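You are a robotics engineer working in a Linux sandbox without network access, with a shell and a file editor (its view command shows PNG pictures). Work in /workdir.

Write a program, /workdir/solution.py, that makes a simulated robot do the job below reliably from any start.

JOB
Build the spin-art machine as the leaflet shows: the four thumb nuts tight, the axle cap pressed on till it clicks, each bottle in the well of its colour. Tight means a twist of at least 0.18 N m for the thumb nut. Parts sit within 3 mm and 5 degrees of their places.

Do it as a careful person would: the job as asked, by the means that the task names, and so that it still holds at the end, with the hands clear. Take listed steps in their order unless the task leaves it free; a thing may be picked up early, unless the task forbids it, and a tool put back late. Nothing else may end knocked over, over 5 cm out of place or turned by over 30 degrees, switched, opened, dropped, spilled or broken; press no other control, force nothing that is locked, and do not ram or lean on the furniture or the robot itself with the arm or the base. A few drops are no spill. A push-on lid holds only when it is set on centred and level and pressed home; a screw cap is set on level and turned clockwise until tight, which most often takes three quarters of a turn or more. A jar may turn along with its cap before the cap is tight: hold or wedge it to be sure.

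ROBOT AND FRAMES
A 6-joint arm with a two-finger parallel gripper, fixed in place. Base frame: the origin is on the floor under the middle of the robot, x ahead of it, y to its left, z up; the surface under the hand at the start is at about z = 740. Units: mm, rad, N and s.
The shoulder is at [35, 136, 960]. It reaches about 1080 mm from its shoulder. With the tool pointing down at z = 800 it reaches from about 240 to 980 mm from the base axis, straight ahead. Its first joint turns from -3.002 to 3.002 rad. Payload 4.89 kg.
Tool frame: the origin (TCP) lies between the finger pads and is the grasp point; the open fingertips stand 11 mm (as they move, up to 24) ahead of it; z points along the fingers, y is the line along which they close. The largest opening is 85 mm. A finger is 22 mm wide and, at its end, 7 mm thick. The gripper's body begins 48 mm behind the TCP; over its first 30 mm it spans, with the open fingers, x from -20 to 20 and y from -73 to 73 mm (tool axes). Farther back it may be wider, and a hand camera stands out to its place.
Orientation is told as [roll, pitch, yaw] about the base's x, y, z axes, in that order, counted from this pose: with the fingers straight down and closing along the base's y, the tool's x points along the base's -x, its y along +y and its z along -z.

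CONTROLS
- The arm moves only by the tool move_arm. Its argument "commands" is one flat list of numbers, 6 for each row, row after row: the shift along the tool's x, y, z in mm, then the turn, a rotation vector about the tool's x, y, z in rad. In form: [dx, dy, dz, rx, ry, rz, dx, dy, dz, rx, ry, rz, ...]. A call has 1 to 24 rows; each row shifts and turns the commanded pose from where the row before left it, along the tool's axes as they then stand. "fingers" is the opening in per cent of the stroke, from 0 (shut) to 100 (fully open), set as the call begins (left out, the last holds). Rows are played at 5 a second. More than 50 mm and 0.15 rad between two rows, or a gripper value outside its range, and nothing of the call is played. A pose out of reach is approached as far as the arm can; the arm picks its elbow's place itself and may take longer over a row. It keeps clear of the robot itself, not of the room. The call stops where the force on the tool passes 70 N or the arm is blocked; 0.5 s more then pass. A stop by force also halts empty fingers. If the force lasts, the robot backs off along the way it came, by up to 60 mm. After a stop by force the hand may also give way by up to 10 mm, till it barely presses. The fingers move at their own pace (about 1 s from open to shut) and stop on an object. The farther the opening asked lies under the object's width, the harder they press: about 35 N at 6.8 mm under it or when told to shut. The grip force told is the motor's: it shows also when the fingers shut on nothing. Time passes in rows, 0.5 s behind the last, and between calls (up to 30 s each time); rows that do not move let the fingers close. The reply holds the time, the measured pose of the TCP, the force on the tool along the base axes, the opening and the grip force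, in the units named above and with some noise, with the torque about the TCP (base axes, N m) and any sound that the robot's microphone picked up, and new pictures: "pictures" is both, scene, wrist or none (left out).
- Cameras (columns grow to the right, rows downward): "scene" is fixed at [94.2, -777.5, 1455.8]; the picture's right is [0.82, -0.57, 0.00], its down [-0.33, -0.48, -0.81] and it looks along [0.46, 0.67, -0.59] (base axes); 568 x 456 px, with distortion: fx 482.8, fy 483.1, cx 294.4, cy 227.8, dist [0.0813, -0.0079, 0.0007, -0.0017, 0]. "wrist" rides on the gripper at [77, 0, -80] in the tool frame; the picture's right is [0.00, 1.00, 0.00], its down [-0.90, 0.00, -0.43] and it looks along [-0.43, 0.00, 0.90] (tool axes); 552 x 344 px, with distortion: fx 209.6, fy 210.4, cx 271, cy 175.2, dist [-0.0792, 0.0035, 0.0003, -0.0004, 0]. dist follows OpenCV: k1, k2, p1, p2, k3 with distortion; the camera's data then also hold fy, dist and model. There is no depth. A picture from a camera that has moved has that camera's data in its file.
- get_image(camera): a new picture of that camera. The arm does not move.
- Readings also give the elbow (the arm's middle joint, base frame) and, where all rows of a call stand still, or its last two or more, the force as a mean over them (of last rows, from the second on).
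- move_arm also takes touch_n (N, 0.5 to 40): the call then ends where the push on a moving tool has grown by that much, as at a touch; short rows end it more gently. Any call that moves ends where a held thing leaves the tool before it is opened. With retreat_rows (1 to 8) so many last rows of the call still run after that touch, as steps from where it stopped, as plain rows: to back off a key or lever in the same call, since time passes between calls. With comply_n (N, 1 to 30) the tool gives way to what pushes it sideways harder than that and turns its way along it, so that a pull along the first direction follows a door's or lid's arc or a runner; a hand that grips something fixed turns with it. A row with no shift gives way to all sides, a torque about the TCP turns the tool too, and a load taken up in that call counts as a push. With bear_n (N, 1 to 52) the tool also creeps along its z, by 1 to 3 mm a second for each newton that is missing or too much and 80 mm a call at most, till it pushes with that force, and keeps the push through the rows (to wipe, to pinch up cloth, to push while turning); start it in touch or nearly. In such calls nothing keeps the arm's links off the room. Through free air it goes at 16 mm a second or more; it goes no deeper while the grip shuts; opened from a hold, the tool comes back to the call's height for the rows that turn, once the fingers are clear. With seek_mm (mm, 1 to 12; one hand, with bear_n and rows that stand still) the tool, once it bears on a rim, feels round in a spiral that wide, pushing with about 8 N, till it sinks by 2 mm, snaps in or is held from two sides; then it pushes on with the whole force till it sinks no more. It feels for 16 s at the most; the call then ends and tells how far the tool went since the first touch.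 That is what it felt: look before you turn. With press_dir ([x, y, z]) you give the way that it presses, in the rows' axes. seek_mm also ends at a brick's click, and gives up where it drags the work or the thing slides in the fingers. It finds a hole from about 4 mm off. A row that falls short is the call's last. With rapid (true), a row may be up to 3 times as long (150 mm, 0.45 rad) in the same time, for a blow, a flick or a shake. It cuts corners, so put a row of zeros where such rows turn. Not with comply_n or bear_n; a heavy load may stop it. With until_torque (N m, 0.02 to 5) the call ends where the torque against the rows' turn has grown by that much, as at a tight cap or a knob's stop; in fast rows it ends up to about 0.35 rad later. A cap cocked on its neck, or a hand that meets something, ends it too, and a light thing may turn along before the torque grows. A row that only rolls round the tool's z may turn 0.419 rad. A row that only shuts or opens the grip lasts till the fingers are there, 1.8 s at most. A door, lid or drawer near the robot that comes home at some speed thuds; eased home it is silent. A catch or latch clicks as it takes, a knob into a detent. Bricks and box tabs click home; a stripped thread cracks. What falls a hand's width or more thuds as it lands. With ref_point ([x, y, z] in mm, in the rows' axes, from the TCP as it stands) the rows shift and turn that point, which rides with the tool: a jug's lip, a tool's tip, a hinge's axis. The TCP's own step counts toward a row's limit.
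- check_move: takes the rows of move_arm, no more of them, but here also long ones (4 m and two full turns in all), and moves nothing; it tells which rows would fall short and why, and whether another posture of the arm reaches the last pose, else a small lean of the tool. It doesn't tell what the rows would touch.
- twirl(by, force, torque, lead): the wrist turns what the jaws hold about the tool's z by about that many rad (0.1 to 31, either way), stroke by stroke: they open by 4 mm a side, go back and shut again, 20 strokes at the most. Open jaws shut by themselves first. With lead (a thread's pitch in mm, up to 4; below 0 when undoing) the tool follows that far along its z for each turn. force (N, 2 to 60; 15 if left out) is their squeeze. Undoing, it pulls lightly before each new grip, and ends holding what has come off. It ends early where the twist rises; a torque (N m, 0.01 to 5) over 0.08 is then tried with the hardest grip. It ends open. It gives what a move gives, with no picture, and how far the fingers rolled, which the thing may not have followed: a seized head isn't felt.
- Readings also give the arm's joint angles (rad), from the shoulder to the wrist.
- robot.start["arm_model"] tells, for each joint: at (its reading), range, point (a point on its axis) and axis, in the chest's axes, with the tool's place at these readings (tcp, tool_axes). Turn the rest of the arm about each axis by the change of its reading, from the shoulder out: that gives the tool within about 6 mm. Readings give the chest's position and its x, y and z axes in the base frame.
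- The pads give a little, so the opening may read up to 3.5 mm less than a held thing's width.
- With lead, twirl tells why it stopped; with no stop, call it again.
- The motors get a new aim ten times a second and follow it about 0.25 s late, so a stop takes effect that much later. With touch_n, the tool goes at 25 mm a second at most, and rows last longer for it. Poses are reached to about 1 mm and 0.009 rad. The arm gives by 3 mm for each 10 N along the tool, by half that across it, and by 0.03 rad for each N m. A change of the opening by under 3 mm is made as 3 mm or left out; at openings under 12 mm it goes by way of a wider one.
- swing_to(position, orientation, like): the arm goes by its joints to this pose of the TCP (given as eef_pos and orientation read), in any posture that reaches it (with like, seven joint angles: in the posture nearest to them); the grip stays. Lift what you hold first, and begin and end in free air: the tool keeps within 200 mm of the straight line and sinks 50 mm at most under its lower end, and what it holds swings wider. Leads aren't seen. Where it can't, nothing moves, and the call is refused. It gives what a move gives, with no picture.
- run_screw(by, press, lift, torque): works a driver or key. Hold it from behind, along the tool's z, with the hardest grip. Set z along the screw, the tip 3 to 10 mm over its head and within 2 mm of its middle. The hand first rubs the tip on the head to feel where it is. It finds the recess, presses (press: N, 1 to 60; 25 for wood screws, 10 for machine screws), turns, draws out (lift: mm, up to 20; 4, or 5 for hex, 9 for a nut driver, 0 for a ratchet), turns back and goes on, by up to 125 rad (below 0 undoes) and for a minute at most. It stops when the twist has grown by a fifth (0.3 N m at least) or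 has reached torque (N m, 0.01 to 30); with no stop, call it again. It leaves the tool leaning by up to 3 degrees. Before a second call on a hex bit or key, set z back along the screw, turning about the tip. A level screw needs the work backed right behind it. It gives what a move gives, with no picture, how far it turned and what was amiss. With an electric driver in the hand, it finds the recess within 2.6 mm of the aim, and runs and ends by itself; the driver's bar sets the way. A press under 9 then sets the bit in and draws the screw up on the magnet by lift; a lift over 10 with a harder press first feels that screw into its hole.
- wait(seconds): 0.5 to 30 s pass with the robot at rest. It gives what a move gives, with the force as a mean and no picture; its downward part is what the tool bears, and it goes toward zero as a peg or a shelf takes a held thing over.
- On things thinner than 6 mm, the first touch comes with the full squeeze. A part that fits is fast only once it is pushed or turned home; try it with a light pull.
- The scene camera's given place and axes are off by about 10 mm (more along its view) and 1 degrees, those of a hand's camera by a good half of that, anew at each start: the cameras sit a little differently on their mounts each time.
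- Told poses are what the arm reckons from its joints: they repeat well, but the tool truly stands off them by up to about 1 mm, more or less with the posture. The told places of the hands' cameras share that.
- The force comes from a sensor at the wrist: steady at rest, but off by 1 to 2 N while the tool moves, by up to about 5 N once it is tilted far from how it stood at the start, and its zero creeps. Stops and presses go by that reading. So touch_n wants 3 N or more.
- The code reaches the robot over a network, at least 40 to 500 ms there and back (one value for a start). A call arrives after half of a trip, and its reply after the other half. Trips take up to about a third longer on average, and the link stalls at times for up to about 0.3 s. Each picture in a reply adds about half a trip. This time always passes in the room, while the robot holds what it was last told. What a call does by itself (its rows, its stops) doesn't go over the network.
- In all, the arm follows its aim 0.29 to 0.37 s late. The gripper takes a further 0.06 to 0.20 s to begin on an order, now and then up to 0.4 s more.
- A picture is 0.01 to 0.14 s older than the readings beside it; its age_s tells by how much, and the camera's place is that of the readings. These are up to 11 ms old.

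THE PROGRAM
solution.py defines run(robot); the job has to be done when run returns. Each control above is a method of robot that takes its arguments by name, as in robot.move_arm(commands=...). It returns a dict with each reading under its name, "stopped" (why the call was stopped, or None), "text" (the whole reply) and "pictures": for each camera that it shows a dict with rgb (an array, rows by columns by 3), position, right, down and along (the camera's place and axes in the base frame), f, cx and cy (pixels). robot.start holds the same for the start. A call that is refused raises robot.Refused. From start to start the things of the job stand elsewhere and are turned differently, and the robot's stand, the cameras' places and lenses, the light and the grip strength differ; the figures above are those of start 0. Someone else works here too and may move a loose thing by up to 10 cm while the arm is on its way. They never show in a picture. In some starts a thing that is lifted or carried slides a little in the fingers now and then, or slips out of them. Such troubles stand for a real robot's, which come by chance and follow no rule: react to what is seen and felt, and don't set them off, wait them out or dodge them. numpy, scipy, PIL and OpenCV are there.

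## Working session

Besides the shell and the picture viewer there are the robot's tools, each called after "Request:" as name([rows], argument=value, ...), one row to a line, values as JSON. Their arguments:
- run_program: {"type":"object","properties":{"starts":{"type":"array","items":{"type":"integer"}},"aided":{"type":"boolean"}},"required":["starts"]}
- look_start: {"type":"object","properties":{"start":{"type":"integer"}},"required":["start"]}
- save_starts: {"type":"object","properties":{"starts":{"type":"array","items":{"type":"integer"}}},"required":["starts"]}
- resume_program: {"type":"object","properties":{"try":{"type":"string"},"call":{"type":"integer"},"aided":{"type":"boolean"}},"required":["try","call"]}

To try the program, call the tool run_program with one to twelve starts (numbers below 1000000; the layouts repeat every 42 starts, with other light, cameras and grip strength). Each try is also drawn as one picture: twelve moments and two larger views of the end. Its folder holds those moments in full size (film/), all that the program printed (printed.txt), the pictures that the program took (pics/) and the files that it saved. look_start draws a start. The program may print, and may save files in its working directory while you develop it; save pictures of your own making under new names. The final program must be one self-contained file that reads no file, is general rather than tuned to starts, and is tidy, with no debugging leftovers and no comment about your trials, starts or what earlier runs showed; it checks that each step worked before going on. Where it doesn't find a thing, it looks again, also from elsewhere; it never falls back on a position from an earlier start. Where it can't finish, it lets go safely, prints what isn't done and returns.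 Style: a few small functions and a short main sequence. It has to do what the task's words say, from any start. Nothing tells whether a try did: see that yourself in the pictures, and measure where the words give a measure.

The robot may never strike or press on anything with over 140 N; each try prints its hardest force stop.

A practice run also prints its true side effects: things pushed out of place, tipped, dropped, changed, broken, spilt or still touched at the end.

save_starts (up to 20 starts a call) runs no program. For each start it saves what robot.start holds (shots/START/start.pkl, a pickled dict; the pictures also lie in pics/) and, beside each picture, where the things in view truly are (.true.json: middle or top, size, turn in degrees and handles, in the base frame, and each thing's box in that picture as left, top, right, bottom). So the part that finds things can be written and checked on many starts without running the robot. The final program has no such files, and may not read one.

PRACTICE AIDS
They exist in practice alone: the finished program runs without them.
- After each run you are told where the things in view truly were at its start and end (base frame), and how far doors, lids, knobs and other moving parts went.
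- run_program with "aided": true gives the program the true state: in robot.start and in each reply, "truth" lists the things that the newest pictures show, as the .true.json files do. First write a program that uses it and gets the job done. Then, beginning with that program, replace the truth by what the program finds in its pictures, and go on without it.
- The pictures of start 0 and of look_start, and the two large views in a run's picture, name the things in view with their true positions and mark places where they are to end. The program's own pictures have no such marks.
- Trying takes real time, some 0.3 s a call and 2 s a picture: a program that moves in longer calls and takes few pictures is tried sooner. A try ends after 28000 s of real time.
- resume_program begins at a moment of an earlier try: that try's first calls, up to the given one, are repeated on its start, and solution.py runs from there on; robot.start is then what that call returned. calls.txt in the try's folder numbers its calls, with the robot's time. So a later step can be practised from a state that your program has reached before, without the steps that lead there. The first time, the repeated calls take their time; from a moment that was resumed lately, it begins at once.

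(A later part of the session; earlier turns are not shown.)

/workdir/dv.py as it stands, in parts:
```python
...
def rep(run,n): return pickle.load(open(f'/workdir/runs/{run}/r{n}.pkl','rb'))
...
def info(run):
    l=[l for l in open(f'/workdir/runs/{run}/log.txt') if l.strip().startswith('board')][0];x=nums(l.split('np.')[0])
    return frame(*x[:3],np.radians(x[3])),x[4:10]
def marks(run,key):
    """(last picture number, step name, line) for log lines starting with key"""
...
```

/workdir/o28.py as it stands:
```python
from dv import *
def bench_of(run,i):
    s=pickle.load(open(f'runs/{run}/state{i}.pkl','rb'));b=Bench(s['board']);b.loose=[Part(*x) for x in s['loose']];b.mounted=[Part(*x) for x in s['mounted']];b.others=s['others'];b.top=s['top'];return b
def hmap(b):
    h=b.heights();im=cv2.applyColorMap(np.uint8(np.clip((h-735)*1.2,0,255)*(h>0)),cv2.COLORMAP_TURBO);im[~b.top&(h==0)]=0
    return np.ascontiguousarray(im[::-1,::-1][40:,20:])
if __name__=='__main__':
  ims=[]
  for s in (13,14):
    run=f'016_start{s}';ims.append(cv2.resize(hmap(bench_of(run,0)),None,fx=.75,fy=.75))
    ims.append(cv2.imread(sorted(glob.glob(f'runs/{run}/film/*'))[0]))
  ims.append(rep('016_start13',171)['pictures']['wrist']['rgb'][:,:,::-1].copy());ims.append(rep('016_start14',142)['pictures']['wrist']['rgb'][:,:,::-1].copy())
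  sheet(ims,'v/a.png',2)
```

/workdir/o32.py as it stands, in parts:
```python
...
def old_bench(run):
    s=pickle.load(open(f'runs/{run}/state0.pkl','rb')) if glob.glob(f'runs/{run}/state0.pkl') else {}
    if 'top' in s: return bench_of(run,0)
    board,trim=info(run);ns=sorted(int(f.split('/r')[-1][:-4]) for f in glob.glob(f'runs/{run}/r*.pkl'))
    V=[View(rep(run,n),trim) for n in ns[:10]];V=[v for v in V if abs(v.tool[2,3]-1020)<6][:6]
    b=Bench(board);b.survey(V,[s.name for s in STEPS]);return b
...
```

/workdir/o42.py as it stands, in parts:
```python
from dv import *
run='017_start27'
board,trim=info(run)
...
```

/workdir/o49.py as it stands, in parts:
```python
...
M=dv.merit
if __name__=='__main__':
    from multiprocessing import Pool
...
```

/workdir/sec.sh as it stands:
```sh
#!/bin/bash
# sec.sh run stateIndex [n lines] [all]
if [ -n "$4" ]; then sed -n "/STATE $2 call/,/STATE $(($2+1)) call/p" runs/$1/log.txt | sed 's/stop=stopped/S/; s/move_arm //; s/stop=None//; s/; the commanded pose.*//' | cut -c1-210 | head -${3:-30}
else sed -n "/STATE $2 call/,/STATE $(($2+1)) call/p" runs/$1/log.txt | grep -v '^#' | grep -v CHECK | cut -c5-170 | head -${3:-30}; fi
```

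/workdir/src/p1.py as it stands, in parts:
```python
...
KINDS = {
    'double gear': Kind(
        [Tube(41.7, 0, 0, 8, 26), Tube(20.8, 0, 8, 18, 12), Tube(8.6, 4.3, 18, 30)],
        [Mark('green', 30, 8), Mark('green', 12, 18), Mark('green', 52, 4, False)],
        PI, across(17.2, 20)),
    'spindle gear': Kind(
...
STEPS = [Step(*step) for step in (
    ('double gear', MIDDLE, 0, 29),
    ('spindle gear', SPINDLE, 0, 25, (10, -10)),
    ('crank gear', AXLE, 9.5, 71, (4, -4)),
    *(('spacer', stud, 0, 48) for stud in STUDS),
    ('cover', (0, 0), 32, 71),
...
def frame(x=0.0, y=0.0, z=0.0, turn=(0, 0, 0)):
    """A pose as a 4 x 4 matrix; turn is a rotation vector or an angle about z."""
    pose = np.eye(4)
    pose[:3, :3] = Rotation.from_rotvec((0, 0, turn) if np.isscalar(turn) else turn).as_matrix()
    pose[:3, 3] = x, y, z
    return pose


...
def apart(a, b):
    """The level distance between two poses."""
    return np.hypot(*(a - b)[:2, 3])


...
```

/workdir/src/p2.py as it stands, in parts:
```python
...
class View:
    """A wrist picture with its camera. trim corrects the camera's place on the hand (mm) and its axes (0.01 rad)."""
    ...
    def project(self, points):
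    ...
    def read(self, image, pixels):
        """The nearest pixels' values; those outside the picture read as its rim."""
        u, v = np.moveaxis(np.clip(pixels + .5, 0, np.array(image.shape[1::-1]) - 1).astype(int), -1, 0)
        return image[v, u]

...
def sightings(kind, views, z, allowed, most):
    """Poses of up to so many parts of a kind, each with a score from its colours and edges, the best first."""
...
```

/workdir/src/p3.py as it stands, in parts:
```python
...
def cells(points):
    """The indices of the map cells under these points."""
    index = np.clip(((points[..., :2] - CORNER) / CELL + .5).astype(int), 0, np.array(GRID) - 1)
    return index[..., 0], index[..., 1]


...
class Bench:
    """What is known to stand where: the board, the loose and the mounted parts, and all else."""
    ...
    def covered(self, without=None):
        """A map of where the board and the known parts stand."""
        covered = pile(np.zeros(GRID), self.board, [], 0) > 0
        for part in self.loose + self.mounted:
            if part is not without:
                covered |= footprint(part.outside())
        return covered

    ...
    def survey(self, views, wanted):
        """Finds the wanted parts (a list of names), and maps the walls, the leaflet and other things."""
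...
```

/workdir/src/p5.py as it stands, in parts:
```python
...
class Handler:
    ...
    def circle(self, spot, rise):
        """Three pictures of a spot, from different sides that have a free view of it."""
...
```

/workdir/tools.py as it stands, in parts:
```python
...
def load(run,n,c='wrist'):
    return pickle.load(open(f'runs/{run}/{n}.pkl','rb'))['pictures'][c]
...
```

Request:
run_program(starts=[45,47,50,53,54,55,56,58,59,60,61,69])

```text
start 45: the program ran to its end; ended at 1217 s after 532 calls; force stops 0; side effects: none; picture: runs/029_start45/film.png
truly, at the start (base frame, mm): spindle gear middle [693.0, -233.0, 769.0], turned -119.0 degrees; double gear middle [673.0, -94.0, 755.0], turned -84.0 degrees; crank gear middle [565.0, 79.0, 765.0], turned -93.0 degrees; spacer middle [994.0, 451.0, 756.0], turned 106.0 degrees; spacer middle [649.0, 258.0, 756.0], turned -2.0 degrees; spacer middle [750.0, -64.0, 756.0], turned -36.0 degrees; spacer middle [906.0, 230.0, 756.0], turned 71.0 degrees; gear cover middle [770.0, 472.0, 750.0], turned 1.0 degrees; splash guard middle [873.0, -45.0, 760.0], turned -90.0 degrees; turntable middle [830.0, -210.0, 750.0], turned -173.0 degrees; round canvas middle [790.0, 649.0, 748.0], turned 50.0 degrees; crank middle [891.0, 119.0, 760.0], turned 76.0 degrees; dropper bottle middle [469.0, 405.0, 780.0], turned -76.0 degrees; dropper bottle middle [907.0, 658.0, 780.0], turned -59.0 degrees; thumb nut middle [631.0, 337.0, 746.0], turned 145.0 degrees; thumb nut middle [610.0, 272.0, 746.0], turned -8.0 degrees
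truly, at the end (base frame, mm): double gear middle [753.0, 195.0, 783.0], turned -89.0 degrees; crank gear middle [752.0, 132.0, 803.0], turned -31.0 degrees; spacer middle [819.0, 314.0, 784.0], turned 92.0 degrees; spacer middle [693.0, 316.0, 784.0], turned 2.0 degrees; spacer middle [813.0, 68.0, 784.0], turned -27.0 degrees; spacer middle [687.0, 71.0, 784.0], turned -37.0 degrees; gear cover middle [753.0, 193.0, 810.0], turned -91.0 degrees; splash guard middle [754.0, 252.0, 824.0], turned -176.0 degrees; turntable middle [755.0, 252.0, 828.0], turned -41.0 degrees; round canvas middle [755.0, 253.0, 834.0], turned 45.0 degrees; crank middle [752.0, 116.0, 835.0], turned -91.0 degrees; dropper bottle middle [694.0, 174.0, 844.0], turned -76.0 degrees; dropper bottle middle [812.0, 171.0, 844.0], turned -180.0 degrees; thumb nut middle [693.0, 317.0, 810.0], turned 82.0 degrees; thumb nut middle [819.0, 314.0, 810.0], turned 15.0 degrees; thumb nut middle [688.0, 71.0, 810.0], turned 172.0 degrees
crank: stopped in row 14: the held thing left the tool; the commanded pose is now the measured one
orange bottle: the orange bottle has shifted in the fingers

start 47: the program ran to its end; ended at 1340 s after 548 calls; force stops 0; side effects: none; picture: runs/029_start47/film.png
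truly, at the start (base frame, mm): spindle gear middle [603.0, -300.0, 769.0], turned 60.0 degrees; double gear middle [804.0, -328.0, 755.0], turned -14.0 degrees; crank gear middle [513.0, -140.0, 765.0], turned 179.0 degrees; spacer middle [835.0, 276.0, 756.0], turned 165.0 degrees; spacer middle [738.0, 264.0, 756.0], turned 21.0 degrees; spacer middle [940.0, -226.0, 756.0], turned 122.0 degrees; spacer middle [836.0, 163.0, 756.0], turned -110.0 degrees; gear cover middle [747.0, 394.0, 750.0], turned 2.0 degrees; splash guard middle [711.0, -160.0, 760.0], turned -113.0 degrees; turntable middle [979.0, -310.0, 750.0], turned -11.0 degrees; round canvas middle [692.0, 556.0, 748.0], turned 85.0 degrees; crank middle [852.0, 12.0, 760.0], turned -109.0 degrees; dropper bottle middle [946.0, 504.0, 780.0], turned -103.0 degrees; dropper bottle middle [527.0, 415.0, 780.0], turned -15.0 degrees; thumb nut middle [495.0, 96.0, 746.0], turned 163.0 degrees; thumb nut middle [544.0, 251.0, 746.0], turned -34.0 degrees
truly, at the end (base frame, mm): double gear middle [706.0, 91.0, 783.0], turned 89.0 degrees; crank gear middle [706.0, 28.0, 803.0], turned 150.0 degrees; spacer middle [643.0, -33.0, 784.0], turned 48.0 degrees; spacer middle [644.0, 213.0, 784.0], turned -160.0 degrees; spacer middle [769.0, -35.0, 784.0], turned -108.0 degrees; gear cover middle [706.0, 90.0, 810.0], turned -90.0 degrees; splash guard middle [707.0, 150.0, 824.0], turned -146.0 degrees; turntable middle [706.0, 149.0, 828.0], turned -27.0 degrees; round canvas middle [706.0, 149.0, 834.0], turned 26.0 degrees; crank middle [706.0, 13.0, 835.0], turned -90.0 degrees; dropper bottle middle [946.0, 504.0, 780.0], turned -103.0 degrees; dropper bottle middle [527.0, 415.0, 780.0],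 turned -15.0 degrees; thumb nut middle [642.0, -34.0, 810.0], turned 126.0 degrees; thumb nut middle [644.0, 212.0, 810.0], turned -94.0 degrees; thumb nut middle [768.0, -34.0, 810.0], turned 167.0 degrees; axle cap middle [584.0, 121.0, 748.0], turned -63.0 degrees
axle cap: the axle cap is out of reach
axle cap: the axle cap is out of reach
axle cap: something is in the way of the fingers
axle cap: the axle cap is out of reach
axle cap: the axle cap is out of reach
axle cap: the axle cap is out of reach
axle cap: the axle cap is out of reach
axle cap: the axle cap is out of reach

start 50: the program ran to its end; ended at 1234 s after 546 calls; force stops 0; side effects: none; picture: runs/029_start50/film.png
truly, at the start (base frame, mm): spindle gear middle [706.0, -418.0, 769.0], turned 83.0 degrees; double gear middle [655.0, -318.0, 755.0], turned -95.0 degrees; crank gear middle [909.0, -373.0, 765.0], turned 47.0 degrees; spacer middle [623.0, -28.0, 756.0], turned -7.0 degrees; spacer middle [988.0, 421.0, 756.0], turned -86.0 degrees; spacer middle [930.0, 293.0, 756.0], turned 2.0 degrees; spacer middle [574.0, -57.0, 756.0], turned 143.0 degrees; gear cover middle [724.0, 410.0, 750.0], turned 84.0 degrees; splash guard middle [873.0, -195.0, 760.0], turned -90.0 degrees; turntable middle [453.0, -208.0, 750.0], turned -120.0 degrees; round canvas middle [895.0, 548.0, 748.0], turned -59.0 degrees; crank middle [906.0, -54.0, 760.0], turned -94.0 degrees; dropper bottle middle [566.0, 266.0, 780.0], turned 51.0 degrees; dropper bottle middle [868.0, 342.0, 780.0], turned 16.0 degrees; thumb nut middle [771.0, -215.0, 746.0], turned 113.0 degrees; thumb nut middle [530.0, 125.0, 746.0], turned 19.0 degrees
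truly, at the end (base frame, mm): double gear middle [758.0, 43.0, 783.0], turned -90.0 degrees; crank gear middle [757.0, -20.0, 803.0], turned 29.0 degrees; spacer middle [820.0, -83.0, 784.0], turned 12.0 degrees; spacer middle [694.0, -83.0, 784.0], turned -24.0 degrees; spacer middle [696.0, 164.0, 784.0], turned -94.0 degrees; gear cover middle [758.0, 40.0, 810.0], turned -90.0 degrees; splash guard middle [759.0, 100.0, 824.0], turned 29.0 degrees; turntable middle [759.0, 100.0, 828.0], turned -89.0 degrees; round canvas middle [759.0, 101.0, 834.0], turned -94.0 degrees; crank middle [758.0, -36.0, 835.0], turned -91.0 degrees; dropper bottle middle [699.0, 21.0, 844.0], turned -71.0 degrees; dropper bottle middle [818.0, 20.0, 844.0], turned -75.0 degrees; thumb nut middle [820.0, -83.0, 810.0], turned 82.0 degrees; thumb nut middle [822.0, 163.0, 810.0], turned -75.0 degrees; thumb nut middle [694.0, -82.0, 810.0], turned 164.0 degrees; thumb nut middle [696.0, 164.0, 810.0], turned -82.0 degrees
cover: the cover is not where it was

start 53: the program ran to its end; ended at 1149 s after 521 calls; force stops 0; side effects: none; picture: runs/029_start53/film.png
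truly, at the start (base frame, mm): spindle gear middle [679.0, -388.0, 769.0], turned -171.0 degrees; double gear middle [629.0, -187.0, 755.0], turned -84.0 degrees; crank gear middle [495.0, -167.0, 765.0], turned -146.0 degrees; spacer middle [897.0, 521.0, 756.0], turned -83.0 degrees; spacer middle [805.0, 93.0, 756.0], turned 148.0 degrees; spacer middle [501.0, 286.0, 756.0], turned 45.0 degrees; spacer middle [923.0, 421.0, 756.0], turned 80.0 degrees; gear cover middle [678.0, 420.0, 750.0], turned 0.0 degrees; splash guard middle [773.0, -95.0, 760.0], turned -90.0 degrees; turntable middle [796.0, -271.0, 750.0], turned -156.0 degrees; round canvas middle [369.0, 381.0, 748.0], turned 162.0 degrees; crank middle [803.0, 34.0, 760.0], turned -84.0 degrees; dropper bottle middle [730.0, 568.0, 780.0], turned 55.0 degrees; dropper bottle middle [770.0, 632.0, 780.0], turned 155.0 degrees; thumb nut middle [796.0, 211.0, 746.0], turned -23.0 degrees; thumb nut middle [527.0, 178.0, 746.0], turned -148.0 degrees
truly, at the end (base frame, mm): double gear middle [658.0, 143.0, 783.0], turned -91.0 degrees; crank gear middle [657.0, 79.0, 803.0], turned 149.0 degrees; spacer middle [722.0, 262.0, 784.0], turned -35.0 degrees; spacer middle [719.0, 17.0, 784.0], turned 75.0 degrees; spacer middle [596.0, 264.0, 784.0], turned 120.0 degrees; spacer middle [593.0, 18.0, 784.0], turned 152.0 degrees; gear cover middle [658.0, 140.0, 810.0], turned -91.0 degrees; splash guard middle [660.0, 199.0, 824.0], turned -158.0 degrees; turntable middle [658.0, 201.0, 828.0], turned -93.0 degrees; round canvas middle [658.0, 201.0, 834.0], turned 159.0 degrees; crank middle [656.0, 64.0, 835.0], turned -91.0 degrees; dropper bottle middle [598.0, 120.0, 844.0], turned 54.0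 degrees; dropper bottle middle [718.0, 118.0, 844.0], turned 86.0 degrees; thumb nut middle [719.0, 16.0, 810.0], turned -83.0 degrees; thumb nut middle [596.0, 264.0, 810.0], turned -145.0 degrees; thumb nut middle [593.0, 18.0, 810.0], turned 55.0 degrees
thumb nut: the thumb nut is not between the fingers

start 54: the program ran to its end; ended at 1088 s after 473 calls; force stops 0; side effects: none; picture: runs/029_start54/film.png
truly, at the start (base frame, mm): spindle gear middle [433.0, -77.0, 769.0], turned -99.0 degrees; double gear middle [637.0, -350.0, 755.0], turned 20.0 degrees; crank gear middle [545.0, -71.0, 765.0], turned 171.0 degrees; spacer middle [878.0, 124.0, 756.0], turned -52.0 degrees; spacer middle [840.0, 255.0, 756.0], turned -116.0 degrees; spacer middle [887.0, 222.0, 756.0], turned 80.0 degrees; spacer middle [898.0, 348.0, 756.0], turned 108.0 degrees; gear cover middle [622.0, 363.0, 750.0], turned 175.0 degrees; splash guard middle [860.0, -191.0, 760.0], turned -87.0 degrees; turntable middle [815.0, -336.0, 750.0], turned -15.0 degrees; round canvas middle [668.0, 520.0, 748.0], turned 49.0 degrees; crank middle [694.0, -178.0, 760.0], turned -152.0 degrees; dropper bottle middle [815.0, 500.0, 780.0], turned -102.0 degrees; dropper bottle middle [555.0, 158.0, 780.0], turned 167.0 degrees; thumb nut middle [643.0, 122.0, 746.0], turned -69.0 degrees; thumb nut middle [611.0, 69.0, 746.0], turned -153.0 degrees
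truly, at the end (base frame, mm): double gear middle [758.0, 43.0, 783.0], turned 90.0 degrees; crank gear middle [758.0, -20.0, 803.0], turned -150.0 degrees; spacer middle [820.0, -82.0, 784.0], turned -139.0 degrees; spacer middle [696.0, 164.0, 784.0], turned -47.0 degrees; spacer middle [694.0, -82.0, 784.0], turned 117.0 degrees; spacer middle [822.0, 164.0, 784.0], turned -5.0 degrees; gear cover middle [759.0, 41.0, 810.0], turned -91.0 degrees; splash guard middle [759.0, 101.0, 824.0], turned 39.0 degrees; turntable middle [759.0, 101.0, 828.0], turned -89.0 degrees; round canvas middle [759.0, 102.0, 834.0], turned 40.0 degrees; crank middle [758.0, -36.0, 835.0], turned -90.0 degrees; dropper bottle middle [699.0, 20.0, 844.0], turned -68.0 degrees; dropper bottle middle [819.0, 20.0, 844.0], turned -44.0 degrees; thumb nut middle [696.0, 164.0, 810.0], turned 11.0 degrees; thumb nut middle [695.0, -82.0, 810.0], turned -157.0 degrees; thumb nut middle [821.0, -83.0, 810.0], turned 139.0 degrees

start 55: the program ran to its end; ended at 1316 s after 530 calls; force stops 0; side effects: none; picture: runs/029_start55/film.png
truly, at the start (base frame, mm): spindle gear middle [730.0, -274.0, 769.0], turned 129.0 degrees; double gear middle [566.0, -184.0, 755.0], turned -122.0 degrees; crank gear middle [586.0, -29.0, 765.0], turned -89.0 degrees; spacer middle [813.0, 241.0, 756.0], turned 144.0 degrees; spacer middle [787.0, 325.0, 756.0], turned -27.0 degrees; spacer middle [861.0, 451.0, 756.0], turned 175.0 degrees; gear cover middle [678.0, 470.0, 750.0], turned 0.0 degrees; splash guard middle [756.0, -75.0, 760.0], turned -93.0 degrees; turntable middle [874.0, -253.0, 750.0], turned -124.0 degrees; round canvas middle [845.0, 640.0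, 748.0], turned 36.0 degrees; crank middle [485.0, 243.0, 760.0], turned 150.0 degrees; dropper bottle middle [381.0, 513.0, 780.0], turned 62.0 degrees; dropper bottle middle [620.0, 617.0, 780.0], turned 85.0 degrees; thumb nut middle [436.0, 452.0, 746.0], turned -98.0 degrees; thumb nut middle [464.0, 99.0, 746.0], turned 132.0 degrees; thumb nut middle [492.0, 151.0, 746.0], turned 157.0 degrees
truly, at the end (base frame, mm): double gear middle [660.0, 192.0, 783.0], turned -104.0 degrees; crank gear middle [659.0, 128.0, 803.0], turned 34.0 degrees; spacer middle [721.0, 66.0, 784.0], turned 75.0 degrees; spacer middle [596.0, 312.0, 784.0], turned 45.0 degrees; spacer middle [595.0, 66.0, 784.0], turned 137.0 degrees; gear cover middle [659.0, 189.0, 810.0], turned -90.0 degrees; splash guard middle [660.0, 250.0, 824.0], turned 57.0 degrees; turntable middle [660.0, 248.0, 828.0], turned -89.0 degrees; round canvas middle [660.0, 248.0, 834.0], turned -111.0 degrees; crank middle [660.0, 113.0, 835.0], turned -86.0 degrees; dropper bottle middle [599.0, 169.0, 844.0], turned 91.0 degrees; dropper bottle middle [719.0, 169.0, 844.0], turned 25.0 degrees; thumb nut middle [597.0, 312.0, 810.0], turned -67.0 degrees; thumb nut middle [596.0, 66.0, 810.0], turned 121.0 degrees; thumb nut middle [722.0, 66.0, 810.0], turned 98.0 degrees; thumb nut middle [723.0, 312.0, 810.0], turned -122.0 degrees
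spacer: the spacer is not between the fingers

start 56: the program ran to its end; ended at 1202 s after 525 calls; force stops 0; side effects: none; picture: runs/029_start56/film.png
truly, at the start (base frame, mm): spindle gear middle [874.0, 7.0, 769.0], turned -172.0 degrees; double gear middle [441.0, 241.0, 755.0], turned -75.0 degrees; crank gear middle [543.0, 62.0, 765.0], turned -174.0 degrees; spacer middle [449.0, 506.0, 756.0], turned -99.0 degrees; spacer middle [903.0, 621.0, 756.0], turned 142.0 degrees; spacer middle [751.0, 460.0, 756.0], turned 38.0 degrees; spacer middle [724.0, 220.0, 756.0], turned -154.0 degrees; gear cover middle [628.0, 620.0, 750.0], turned 0.0 degrees; splash guard middle [723.0, 105.0, 760.0], turned -90.0 degrees; turntable middle [712.0, -33.0, 750.0], turned -86.0 degrees; round canvas middle [510.0, 747.0, 748.0], turned 5.0 degrees; crank middle [734.0, 293.0, 760.0], turned -16.0 degrees; dropper bottle middle [400.0, 681.0, 780.0], turned 148.0 degrees; dropper bottle middle [608.0, 813.0, 780.0], turned 95.0 degrees; thumb nut middle [416.0, 551.0, 746.0], turned -161.0 degrees; thumb nut middle [371.0, 587.0, 746.0], turned 89.0 degrees
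truly, at the end (base frame, mm): double gear middle [603.0, 339.0, 783.0], turned -93.0 degrees; crank gear middle [600.0, 276.0, 803.0], turned 148.0 degrees; spacer middle [545.0, 462.0, 784.0], turned 123.0 degrees; spacer middle [534.0, 217.0, 784.0], turned -65.0 degrees; spacer middle [661.0, 210.0, 784.0], turned -114.0 degrees; gear cover middle [603.0, 337.0, 810.0], turned -92.0 degrees; splash guard middle [606.0, 396.0, 824.0], turned -177.0 degrees; turntable middle [605.0, 397.0, 828.0], turned -27.0 degrees; round canvas middle [605.0, 397.0, 834.0], turned 121.0 degrees; crank middle [600.0, 260.0, 835.0], turned -92.0 degrees; dropper bottle middle [542.0, 320.0, 844.0], turned 150.0 degrees; dropper bottle middle [662.0, 314.0, 844.0], turned 1.0 degrees; thumb nut middle [545.0, 462.0, 810.0], turned -166.0 degrees; thumb nut middle [671.0, 456.0, 810.0], turned 72.0 degrees; thumb nut middle [660.0, 211.0, 810.0], turned -41.0 degrees; thumb nut middle [534.0, 216.0, 810.0], turned -1.0 degrees
spacer: the spacer is not where it was

start 58: the program ran to its end; ended at 1084 s after 472 calls; force stops 0; side effects: none; picture: runs/029_start58/film.png
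truly, at the start (base frame, mm): spindle gear middle [450.0, -227.0, 769.0], turned -61.0 degrees; double gear middle [578.0, -170.0, 755.0], turned 114.0 degrees; crank gear middle [793.0, -208.0, 765.0], turned -101.0 degrees; spacer middle [512.0, 105.0, 756.0], turned 147.0 degrees; spacer middle [948.0, 359.0, 756.0], turned 86.0 degrees; spacer middle [912.0, 50.0, 756.0], turned 136.0 degrees; spacer middle [862.0, -106.0, 756.0], turned 101.0 degrees; gear cover middle [779.0, 302.0, 750.0], turned 3.0 degrees; splash guard middle [943.0, -361.0, 760.0], turned -173.0 degrees; turntable middle [721.0, -419.0, 750.0], turned 102.0 degrees; round canvas middle [747.0, 539.0, 748.0], turned 100.0 degrees; crank middle [621.0, -45.0, 760.0], turned -28.0 degrees; dropper bottle middle [669.0, 452.0, 780.0], turned -108.0 degrees; dropper bottle middle [530.0, 516.0, 780.0], turned -86.0 degrees; thumb nut middle [548.0, 237.0, 746.0], turned 83.0 degrees; thumb nut middle [572.0, 14.0, 746.0], turned 24.0 degrees
truly, at the end (base frame, mm): double gear middle [758.0, 44.0, 783.0], turned -90.0 degrees; crank gear middle [758.0, -19.0, 803.0], turned -150.0 degrees; spacer middle [696.0, 165.0, 784.0], turned 73.0 degrees; spacer middle [822.0, 164.0, 784.0], turned -165.0 degrees; spacer middle [694.0, -81.0, 784.0], turned -9.0 degrees; spacer middle [821.0, -82.0, 784.0], turned -165.0 degrees; gear cover middle [759.0, 42.0, 810.0], turned -90.0 degrees; splash guard middle [758.0, 102.0, 824.0], turned -78.0 degrees; turntable middle [759.0, 101.0, 828.0], turned -154.0 degrees; round canvas middle [758.0, 102.0, 834.0], turned 100.0 degrees; crank middle [758.0, -35.0, 835.0], turned -90.0 degrees; dropper bottle middle [699.0, 22.0, 844.0], turned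 -76.0 degrees; dropper bottle middle [819.0, 23.0, 844.0], turned 122.0 degrees; thumb nut middle [696.0, 165.0, 810.0], turned 50.0 degrees; thumb nut middle [695.0, -81.0, 810.0], turned 19.0 degrees; thumb nut middle [821.0, -82.0, 810.0], turned 79.0 degrees

start 59: the program ran to its end; ended at 1130 s after 498 calls; force stops 0; side effects: none; picture: runs/029_start59/film.png
truly, at the start (base frame, mm): spindle gear middle [680.0, -336.0, 769.0], turned 55.0 degrees; double gear middle [707.0, -197.0, 755.0], turned -169.0 degrees; crank gear middle [453.0, -20.0, 765.0], turned -167.0 degrees; spacer middle [808.0, 221.0, 756.0], turned 23.0 degrees; spacer middle [780.0, 581.0, 756.0], turned 26.0 degrees; spacer middle [763.0, 472.0, 756.0], turned -88.0 degrees; spacer middle [734.0, 427.0, 756.0], turned -101.0 degrees; gear cover middle [523.0, 510.0, 750.0], turned -157.0 degrees; splash guard middle [761.0, -45.0, 760.0], turned -80.0 degrees; turntable middle [926.0, -149.0, 750.0], turned 173.0 degrees; round canvas middle [764.0, 686.0, 748.0], turned -153.0 degrees; crank middle [801.0, 112.0, 760.0], turned -84.0 degrees; dropper bottle middle [904.0, 570.0, 780.0], turned 109.0 degrees; dropper bottle middle [583.0, 692.0, 780.0], turned -64.0 degrees; thumb nut middle [792.0, 363.0, 746.0], turned -118.0 degrees; thumb nut middle [543.0, -29.0, 746.0], turned -107.0 degrees
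truly, at the end (base frame, mm): double gear middle [657.0, 193.0, 783.0], turned -118.0 degrees; crank gear middle [657.0, 130.0, 803.0], turned 150.0 degrees; spacer middle [720.0, 68.0, 784.0], turned 12.0 degrees; spacer middle [594.0, 68.0, 784.0], turned -41.0 degrees; spacer middle [594.0, 314.0, 784.0], turned -55.0 degrees; gear cover middle [657.0, 191.0, 810.0], turned -90.0 degrees; splash guard middle [657.0, 252.0, 824.0], turned 39.0 degrees; turntable middle [657.0, 250.0, 828.0], turned -152.0 degrees; round canvas middle [658.0, 251.0, 834.0], turned 148.0 degrees; crank middle [657.0, 115.0, 835.0], turned -90.0 degrees; dropper bottle middle [598.0, 170.0, 844.0], turned 111.0 degrees; dropper bottle middle [717.0, 171.0, 844.0], turned -127.0 degrees; thumb nut middle [720.0, 314.0, 810.0], turned -152.0 degrees; thumb nut middle [720.0, 68.0, 810.0], turned -103.0 degrees; thumb nut middle [594.0, 314.0, 810.0], turned -157.0 degrees; thumb nut middle [594.0, 68.0, 810.0], turned 112.0 degrees

start 60: the program ran to its end; ended at 1746 s after 644 calls; force stops 0; side effects: none; picture: runs/029_start60/film.png
truly, at the start (base frame, mm): spindle gear middle [602.0, -188.0, 769.0], turned 160.0 degrees; double gear middle [723.0, -191.0, 755.0], turned -90.0 degrees; crank gear middle [539.0, -5.0, 765.0], turned 177.0 degrees; spacer middle [858.0, 323.0, 756.0], turned 162.0 degrees; spacer middle [901.0, 477.0, 756.0], turned 23.0 degrees; spacer middle [879.0, 266.0, 756.0], turned -69.0 degrees; spacer middle [802.0, 419.0, 756.0], turned -8.0 degrees; gear cover middle [618.0, 411.0, 750.0], turned -3.0 degrees; splash guard middle [873.0, -95.0, 760.0], turned -90.0 degrees; turntable middle [1012.0, -215.0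, 750.0], turned -104.0 degrees; round canvas middle [839.0, 561.0, 748.0], turned 169.0 degrees; crank middle [887.0, 80.0, 760.0], turned -94.0 degrees; dropper bottle middle [847.0, 443.0, 780.0], turned -102.0 degrees; dropper bottle middle [865.0, 381.0, 780.0], turned -86.0 degrees; thumb nut middle [885.0, 161.0, 746.0], turned -166.0 degrees; thumb nut middle [559.0, 116.0, 746.0], turned 106.0 degrees
truly, at the end (base frame, mm): double gear middle [758.0, 139.0, 783.0], turned -89.0 degrees; crank gear middle [759.0, 76.0, 803.0], turned -89.0 degrees; spacer middle [693.0, 258.0, 784.0], turned -167.0 degrees; spacer middle [824.0, 15.0, 784.0], turned 5.0 degrees; spacer middle [697.0, 13.0, 784.0], turned -120.0 degrees; gear cover middle [758.0, 137.0, 810.0], turned -89.0 degrees; splash guard middle [758.0, 197.0, 824.0], turned -30.0 degrees; turntable middle [757.0, 196.0, 828.0], turned 28.0 degrees; round canvas middle [757.0, 196.0, 834.0], turned 135.0 degrees; crank middle [759.0, 60.0, 835.0], turned -89.0 degrees; dropper bottle middle [698.0, 117.0, 844.0], turned -102.0 degrees; dropper bottle middle [818.0, 118.0, 844.0], turned -145.0 degrees; thumb nut middle [823.0, 15.0, 810.0], turned 156.0 degrees; thumb nut middle [697.0, 12.0, 810.0], turned 90.0 degrees; thumb nut middle [693.0, 258.0, 810.0], turned -93.0 degrees; thumb nut middle [819.0, 261.0, 810.0], turned -51.0 degrees
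axle cap: stopped in row 13: the held thing left the tool; the commanded pose is now the measured one
axle cap: the axle cap is not in the fingers
axle cap: stopped in row 14: the held thing left the tool; the commanded pose is now the measured one

start 61: the program ran to its end; ended at 1112 s after 510 calls; force stops 0; side effects: none; picture: runs/029_start61/film.png
truly, at the start (base frame, mm): spindle gear middle [497.0, -47.0, 769.0], turned 71.0 degrees; double gear middle [549.0, -274.0, 755.0], turned 14.0 degrees; crank gear middle [608.0, -146.0, 765.0], turned 71.0 degrees; spacer middle [605.0, 602.0, 756.0], turned -158.0 degrees; spacer middle [551.0, 133.0, 756.0], turned 89.0 degrees; spacer middle [551.0, 179.0, 756.0], turned 52.0 degrees; spacer middle [771.0, 310.0, 756.0], turned -81.0 degrees; gear cover middle [735.0, 433.0, 750.0], turned -2.0 degrees; splash guard middle [763.0, -109.0, 760.0], turned -90.0 degrees; turntable middle [787.0, -286.0, 750.0], turned -85.0 degrees; round canvas middle [780.0, 627.0, 748.0], turned -4.0 degrees; crank middle [834.0, 163.0, 760.0], turned -84.0 degrees; dropper bottle middle [499.0, 502.0, 780.0], turned 95.0 degrees; dropper bottle middle [849.0, 694.0, 780.0], turned -88.0 degrees; thumb nut middle [483.0, 168.0, 746.0], turned -43.0 degrees; thumb nut middle [491.0, 41.0, 746.0], turned -174.0 degrees
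truly, at the end (base frame, mm): double gear middle [708.0, 143.0, 783.0], turned 89.0 degrees; crank gear middle [708.0, 81.0, 803.0], turned 30.0 degrees; spacer middle [771.0, 18.0, 784.0], turned 33.0 degrees; spacer middle [645.0, 264.0, 784.0], turned 154.0 degrees; spacer middle [645.0, 19.0, 784.0], turned 104.0 degrees; gear cover middle [709.0, 141.0, 810.0], turned -90.0 degrees; splash guard middle [710.0, 202.0, 824.0], turned 34.0 degrees; turntable middle [709.0, 202.0, 828.0], turned 147.0 degrees; round canvas middle [709.0, 202.0, 834.0], turned -157.0 degrees; crank middle [708.0, 65.0, 835.0], turned -90.0 degrees; dropper bottle middle [649.0, 121.0, 844.0], turned 129.0 degrees; dropper bottle middle [768.0, 120.0, 844.0], turned -145.0 degrees; thumb nut middle [646.0, 265.0, 810.0], turned -16.0 degrees; thumb nut middle [645.0, 19.0, 810.0], turned 175.0 degrees; thumb nut middle [772.0, 264.0, 810.0], turned 174.0 degrees; thumb nut middle [771.0, 18.0, 810.0], turned 160.0 degrees
spacer: the spacer is not between the fingers

start 69: the program ran to its end; ended at 1240 s after 542 calls; force stops 0; side effects: none; picture: runs/029_start69/film.png
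truly, at the start (base frame, mm): spindle gear middle [474.0, 32.0, 769.0], turned 157.0 degrees; double gear middle [747.0, -249.0, 755.0], turned -158.0 degrees; crank gear middle [505.0, -185.0, 765.0], turned -177.0 degrees; spacer middle [850.0, 553.0, 756.0], turned 144.0 degrees; spacer middle [849.0, 204.0, 756.0], turned 39.0 degrees; spacer middle [730.0, 310.0, 756.0], turned -34.0 degrees; spacer middle [676.0, -52.0, 756.0], turned 53.0 degrees; gear cover middle [728.0, 420.0, 750.0], turned 0.0 degrees; splash guard middle [823.0, -95.0, 760.0], turned -90.0 degrees; turntable middle [967.0, -233.0, 750.0], turned 173.0 degrees; round canvas middle [972.0, 427.0, 748.0], turned -119.0 degrees; crank middle [840.0, 35.0, 760.0], turned 132.0 degrees; dropper bottle middle [625.0, 622.0, 780.0], turned 121.0 degrees; dropper bottle middle [785.0, 629.0, 780.0], turned -133.0 degrees; thumb nut middle [532.0, 320.0, 746.0], turned -79.0 degrees; thumb nut middle [479.0, 134.0, 746.0], turned -115.0 degrees
truly, at the end (base frame, mm): double gear middle [694.0, 141.0, 783.0], turned -93.0 degrees; crank gear middle [690.0, 78.0, 803.0], turned 147.0 degrees; spacer middle [624.0, 20.0, 784.0], turned 18.0 degrees; spacer middle [638.0, 265.0, 784.0], turned 130.0 degrees; spacer middle [749.0, 13.0, 784.0], turned 162.0 degrees; gear cover middle [693.0, 139.0, 810.0], turned -93.0 degrees; splash guard middle [697.0, 199.0, 824.0], turned -121.0 degrees; turntable middle [696.0, 199.0, 828.0], turned -33.0 degrees; round canvas middle [697.0, 199.0, 834.0], turned 52.0 degrees; crank middle [689.0, 63.0, 835.0], turned -93.0 degrees; dropper bottle middle [631.0, 122.0, 844.0], turned 123.0 degrees; dropper bottle middle [752.0, 115.0, 844.0], turned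 132.0 degrees; thumb nut middle [637.0, 265.0, 810.0], turned -113.0 degrees; thumb nut middle [624.0, 19.0, 810.0], turned -134.0 degrees; thumb nut middle [750.0, 12.0, 810.0], turned -158.0 degrees; thumb nut middle [763.0, 258.0, 810.0], turned -107.0 degrees
cover: stopped in row 4: the held thing left the tool; the commanded pose is now the measured one
axle cap: stopped in row 10: the held thing left the tool; the commanded pose is now the measured one
```

```bash
cd /workdir; for s in 45 47 50 53 54 55 56 58 59 60 61 69; do echo -n "$s: "; tail -n 5 runs/029_start$s/log.txt | grep -c DONE; done | tr '\n' ' '; echo; ./sec.sh 029_start47 16 60; python - <<'E'
import re
s=open('/workdir/runs/029_start47/log.txt').read()
print(s[:300])
E
ls shots | head -3; ls runs/029_start47 | grep -v pkl
```

```text
45: 1 47: 0 50: 1 53: 1 54: 1 55: 1 56: 1 58: 1 59: 1 60: 1 61: 1 69: 1 
STATE 16 call 429
===== axle cap
TROUBLE the axle cap is out of reach [736.5  89.8 935. ] 
track [-0.09  0.51] 0.06 0.55 [706.46  90.82]
ranked [(45, 54), (90, 48), (90, 44)]
EXAMINE [ 805.3  -948.35  780.12] 120 [ 784.2  -888.13  754.2 ] tilt 45.0 foot 748.0 0.54
ranked [(45, 73), (45, 67), (45, 61)]
EXAMINE [ 780.88 -883.16  760.18] 75 [ 782.05 -888.06  756.38] tilt 45.4 foot 750.1 0.58
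TROUBLE the axle cap is out of reach [ 623.4 -667.2  974.7] 
track [0.08 0.11] -0.01 0.53 [706.54  90.92]
ranked [(135, 102), (90, 69), (90, 48)]
EXAMINE [ 778.76 -883.01  780.12] 120 [ 693.32 -793.3   758.93] tilt 135.0 foot 743.5 0.48
ranked [(90, 74), (105, 70), (0, 0)]
EXAMINE [ 697.03 -798.    752.95] 75 [ 705.57 -801.92  752.35] tilt 90.0 foot 743.6 0.43
plan lean axle cap [ 705.57 -801.92] cost 38399.7 [17.6   4.    3.32  0.    0.   -0.96  0.  ] [-43.62  33.81  16.96]
TROUBLE something is in the way of the fingers [ 681.  -790.   795.1] 
track [ 0.1  -0.33] -0.01 0.56 [706.64  90.59]
ranked [(45, 73), (90, 69), (70, 62)]
EXAMINE [ 698.56 -797.19  780.12] 120 [ 781.76 -895.41  754.76] tilt 45.0 foot 748.6 0.5
ranked [(25, 43), (101, 38), (90, 37)]
EXAMINE [ 779.82 -889.76  760.75] 75 [ 779.54 -885.56  750.77] tilt 25.0 foot 747.1 0.44
TROUBLE the axle cap is out of reach [ 621.2 -669.6  975.5] 
track [-0.21 -0.01] 0.06 0.51 [706.44  90.58]
ranked [(90, 54), (45, 48), (90, 44)]
EXAMINE [ 778.62 -882.11  780.12] 120 [ 773.96 -882.48  756.94] tilt 90.0 foot 748.2 0.38
ranked [(42, 83), (45, 63), (25, 58)]
EXAMINE [ 781.92 -885.35  756.94] 75 [ 781.04 -886.3   757.24] tilt 42.3 foot 751.3 0.56
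TROUBLE the axle cap is out of reach [ 625.2 -668.7  971.6] 
track [0.41 0.07] -0.0 0.54 [706.85  90.65]
ranked [(90, 58), (90, 55), (45, 50)]
EXAMINE [ 777.49 -881.84  780.12] 120 [ 773.79 -883.16  756.47] tilt 90.0 foot 747.7 0.37
ranked [(90, 62), (92, 61), (25, 58)]
EXAMINE [ 781.89 -885.59  756.47] 75 [ 774.21 -882.8   756.54] tilt 90.0 foot 747.7 0.38
TROUBLE the axle cap is out of reach [ 624.7 -668.8  971.5] 
track [-0.31  0.12] -0.04 0.58 [706.54  90.77]
ranked [(47, 69), (44, 63), (90, 59)]
EXAMINE [ 782.44 -884.72  780.12] 120 [ 780.95 -887.93  756.33] tilt 46.5 foot 750.0 0.54
ranked [(88, 44), (92, 42), (90, 40)]
EXAMINE [ 778.38 -882.35  762.16] 75 [ 771.8  -886.63  756.9 ] tilt 88.0 foot 748.1 0.33
TROUBLE the axle cap is out of reach [ 622.  -666.8  977.2] 
track [ 0.28 -0.06] 0.01 0.55 [706.82  90.71]
ranked [(90, 84), (43, 55), (90, 52)]
EXAMINE [ 777.04 -893.26  780.12] 120 [ 773.72 -882.46  757.4 ] tilt 90.0 foot 748.6 0.39
ranked [(43, 76), (40, 65), (90, 63)]
EXAMINE [ 781.86 -884.77  757.4 ] 75 [ 780.59 -888.42  756.48] tilt 42.9 foot 750.5 0.51
TROUBLE the axle cap is out of reach [ 624.3 -668.5  972.1] 
GIVE UP
#1 move_arm n=3 {'fingers': 100.0} -> t=1.4 p=[560.1, 129.8, 1100.2] o=[-0.002, -0.004, 0.001] F=[0.0, -0.1, -0.3] T=[0.02, 0.0, -0.01] w=85.3 g=0.1 stop=None 
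#2 move_arm n=1 {'pictures': 'wrist'} -> t=2.4 p=[560.2, 129.7, 1100.1] o=[0.0, 0.0, 0.0] F=[0.06, -0.31, -0.3] T=[0.05, 0.0, -0.01] w=85.3 
0
1
10
calls.txt
film
film.png
log.txt
pics
printed.txt
solution.py
```

```bash
cd /workdir; cat o47.py; cat > o52.py <<'E'
from dv import *
from o28 import bench_of
run='029_start47'
board,trim=info(run);ns=sorted(int(f.split('/r')[-1][:-4]) for f in glob.glob(f'runs/{run}/r*.pkl'))
V=[View(rep(run,n),trim) for n in ns[:10]];V=[v for v in V if abs(v.tool[2,3]-1020)<6][:6]
b=bench_of(run,0)
ims=[]
for v in V:
    im=v.picture['rgb'][...,::-1].copy()
    for p,c in (((584,121,748),(0,255,0)),((805,-948,748),(0,0,255))):
        u=v.project(np.array(p,float));cv2.circle(im,tuple(u.astype(int)),14,c,1)
    ims.append(im)
cv2.imwrite('v/a.png',np.vstack([np.hstack(ims[:3]),np.hstack(ims[3:])]))
taken=b.covered(without=[p for p in b.loose if p.name=='axle cap'][0])
for p,s in sightings(KINDS['axle cap'],V,b.table,lambda xy:~taken[cells(xy)]&b.top[cells(xy)],6): print(p[:2,3],round(s,2))
E
python o52.py
```

```text
# survey regression: compare with the state saved by the run
from dv import *
import sys
for run in sys.argv[1:]:
    f=f'runs/{run}/log.txt';board,trim=info(run)
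    ns=[int(l[1:].split()[0]) for l in open(f) if l.startswith('#') and 'pictures' in l[:90]]
    end=[m[0] for m in marks(run,'board')][0];ns=[n for n in ns if n<=end][-11:-5]
    wide=[View(rep(run,n),trim) for n in ns];b=Bench(board);t=time.time();b.survey(wide,[s.name for s in STEPS]);t=time.time()-t
    old=pickle.load(open(f'runs/{run}/state0.pkl','rb'))['loose']
    bad=[(p.name,p.pose[:2,3]) for p in b.loose if min(apart(p.pose,q) for n,q in old if n==p.name)>2 or p.pose is NOWHERE]
    print(run,round(t,1),bad)
[ 805.17 -948.16] 1.98
[584.17 120.93] 1.91
[ 942.48 -225.59] 1.57
[1066.99  674.96] 1.38
[1036.76 -690.16] 1.32
[1075.78 -390.67] 1.06
[1076.21 -346.78] 1.04
[1076.78 -365.2 ] 1.0
[1076.08  421.08] 0.98
```

View /workdir/v/a.png

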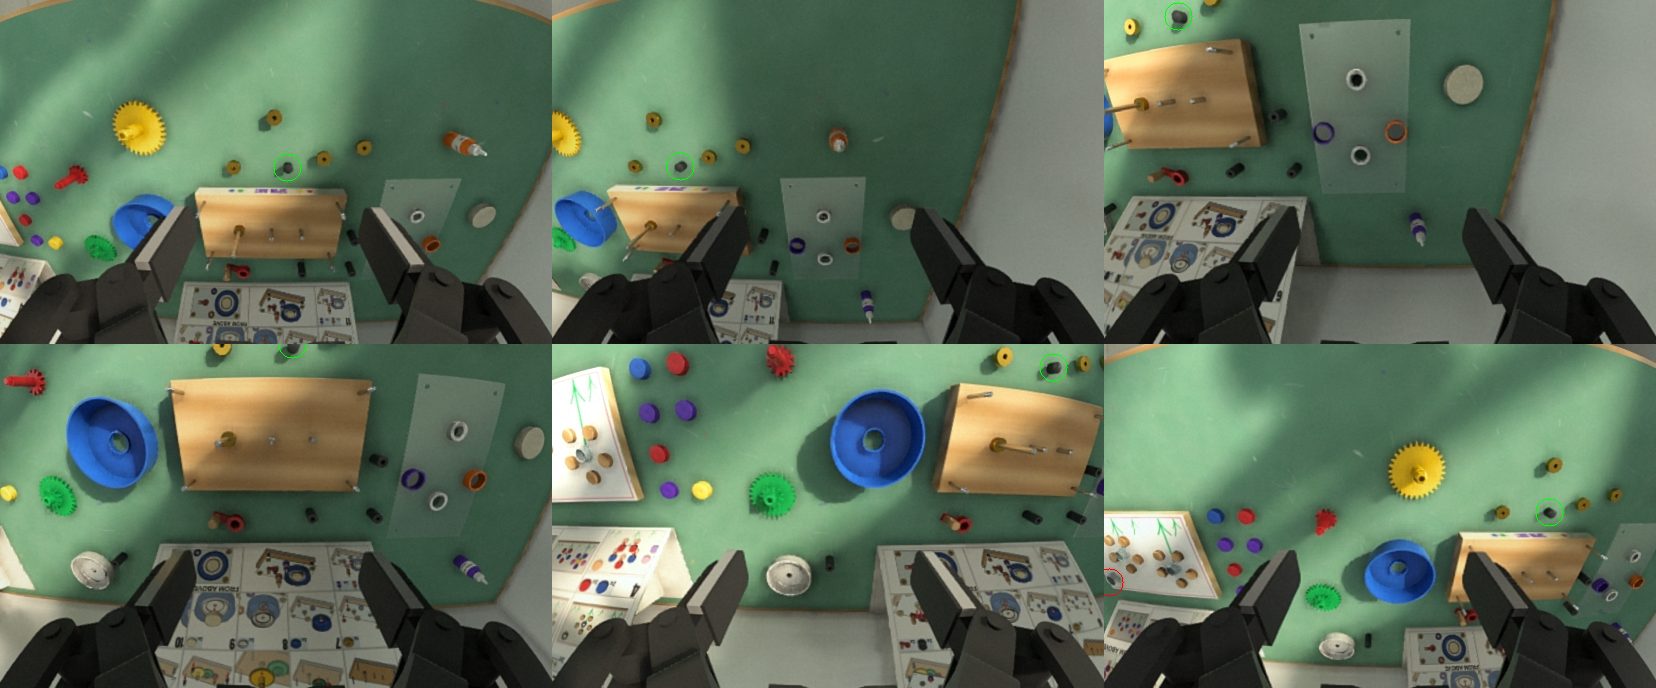

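```bash
cd /workdir; cat > o53.py <<'E'
# survey margins
from dv import *
import dv
def one(run):
    f=f'runs/{run}/log.txt';board,trim=info(run)
    ns=[int(l[1:].split()[0]) for l in open(f) if l.startswith('#') and 'pictures' in l[:90]]
    end=[m[0] for m in marks(run,'board')][0];ns=[n for n in ns if n<=end][-11:-5]
    wide=[View(rep(run,n),trim) for n in ns];b=Bench(board);log={}
    def s(kind,*a):
        r=S(kind,*a);log[[k for k in KINDS if KINDS[k] is kind][0]]=r;return r
    dv.sightings=s;b.survey(wide,[x.name for x in STEPS])
    old=pickle.load(open(f'runs/{run}/state0.pkl','rb'))['loose']
    if run=='029_start47': old=[(n,frame(584,121) if n=='axle cap' else q) for n,q in old]
    if run=='017_start27': old=[(n,frame(505,-185) if n=='crank gear' else q) for n,q in old]
    out=[]
    for name,r in log.items():
        for p,sc in r: out.append((run,name,p[:2,3],(p-board)[:2,3],sc,min(apart(p,q) for n,q in old if n==name)<6))
    return out
S=dv.sightings
if __name__=='__main__':
    from multiprocessing import Pool
    runs=sorted(r[5:] for k in ('016','017','028','029') for r in glob.glob(f'runs/{k}_start*'))
    def safe(r):
        try: return one(r)
        except Exception as e: print(r,repr(e));return []
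    R=sum(Pool(2).map(safe,runs,1),[]);pickle.dump(R,open('surv.pkl','wb'))
E
time python o53.py; cat > o54.py <<'E'
from dv import *
R=pickle.load(open('surv.pkl','rb'))
T=[r for r in R if r[5]];d=np.array([r[3] for r in T]);print(len(T),'true offset range',d.min(0),d.max(0),'max dist',np.sort(np.hypot(*d.T))[-5:],'abs',np.array([r[2] for r in T]).min(0),np.array([r[2] for r in T]).max(0))
for name in KINDS:
    t=np.sort([r[4] for r in T if r[1]==name]);F=sorted([r for r in R if r[1]==name and not r[5]],key=lambda r:-r[4])
    print(name,'true low',t[:4],'| false',[(r[0][9:],r[3].round().astype(int).tolist(),round(float(r[4]),2)) for r in F[:5]])
M=[]
for run in set(r[0] for r in R):
    for name in KINDS:
        t=[r for r in T if r[:2]==(run,name)];f=[r for r in R if r[:2]==(run,name) and not r[5]]
        n=[s.name for s in STEPS].count(name)
        if len(t)!=n: print('COUNT',run,name,len(t))
        if t and f:
            a=min(t,key=lambda r:r[4]);b=max(f,key=lambda r:r[4]);M.append((round(float(a[4]-b[4]),2),run,name,a[3].round(),b[3].round()))
for m in sorted(M,key=lambda m:m[0])[:14]: print(*m)
E
python o54.py
```

```text
798 true offset range [-325.87 -527.67] [317.02 554.46] max dist [547.46 551.38 555.   571.54 572.1 ] abs [ 312.58 -440.68] [1036.63  813.33]
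double gear true low [1.34 1.36 1.37 1.38] | false []
spindle gear true low [1.34 1.35 1.35 1.35] | false [('40', [61, -349], 1.0), ('16', [-148, -80], 0.99), ('13', [-164, 46], 0.97), ('55', [-164, 45], 0.97), ('45', [123, -86], 0.96)]
crank gear true low [1.29 1.32 1.33 1.33] | false []
spacer true low [1.2  1.38 1.38 1.38] | false [('34', [-64, -892], 1.36), ('45', [-223, -289], 1.34), ('59', [-181, -335], 1.33), ('17', [-180, -335], 1.31), ('34', [-212, -424], 1.3)]
cover true low [1.46 1.48 1.49 1.53] | false []
thumb nut true low [1.53 1.62 1.64 1.66] | false [('16', [79, -536], 1.43), ('47', [84, -542], 1.35), ('13', [83, -547], 1.35), ('41', [80, -536], 1.34), ('12', [83, -541], 1.34)]
splash guard true low [1.42 1.47 1.48 1.49] | false []
turntable true low [1.36 1.37 1.37 1.4 ] | false [('55', [219, 166], 1.17), ('56', [231, 165], 1.16), ('28', [213, 150], 1.16), ('40', [189, -652], 1.16), ('40', [231, 166], 1.14)]
canvas true low [1.74 1.74 1.74 1.75] | false [('26', [75, -701], 1.3), ('31', [81, -700], 1.29), ('19', [78, -701], 1.29), ('58', [222, -191], 1.28), ('16', [79, -700], 1.28)]
crank true low [1.51 1.55 1.56 1.59] | false [('13', [19, -607], 1.33), ('23', [19, -608], 1.32), ('21', [19, -608], 1.31), ('37', [19, -609], 1.31), ('16', [19, -608], 1.29)]
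axle cap true low [1.74 1.75 1.78 1.78] | false [('47', [97, -1038], 1.98), ('39', [95, -1035], 1.76), ('29', [95, -1036], 1.72), ('23', [95, -1033], 1.68), ('29', [-41, -939], 1.66)]
purple bottle true low [1.48 1.49 1.49 1.5 ] | false []
orange bottle true low [1.35 1.48 1.48 1.52] | false []
-0.07 029_start47 axle cap [-124.   31.] [   97. -1038.]
0.09 028_start39 axle cap [-177.  -62.] [   95. -1035.]
0.1 017_start29 axle cap [ 130. -128.] [   95. -1036.]
0.12 028_start31 spacer [316. 285.] [-122.   12.]
0.14 016_start13 spacer [317. 260.] [  18. -369.]
0.14 016_start14 spacer [297. 280.] [-185.   60.]
0.17 017_start23 axle cap [  73. -358.] [   95. -1033.]
0.17 029_start55 spacer [314. 260.] [  21. -372.]
0.17 017_start20 spacer [285. 258.] [-255.  -95.]
0.19 016_start12 axle cap [-227.   65.] [143. 307.]
0.2 028_start34 spacer [227. 258.] [ -64. -892.]
0.23 017_start27 thumb nut [-160.  289.] [  82. -541.]
0.23 029_start50 axle cap [-133.   42.] [ -42. -939.]
0.25 028_start31 turntable [ 169. -443.] [ 187. -652.]
real	4m31.420s
user	8m10.411s
sys	0m5.102s
```

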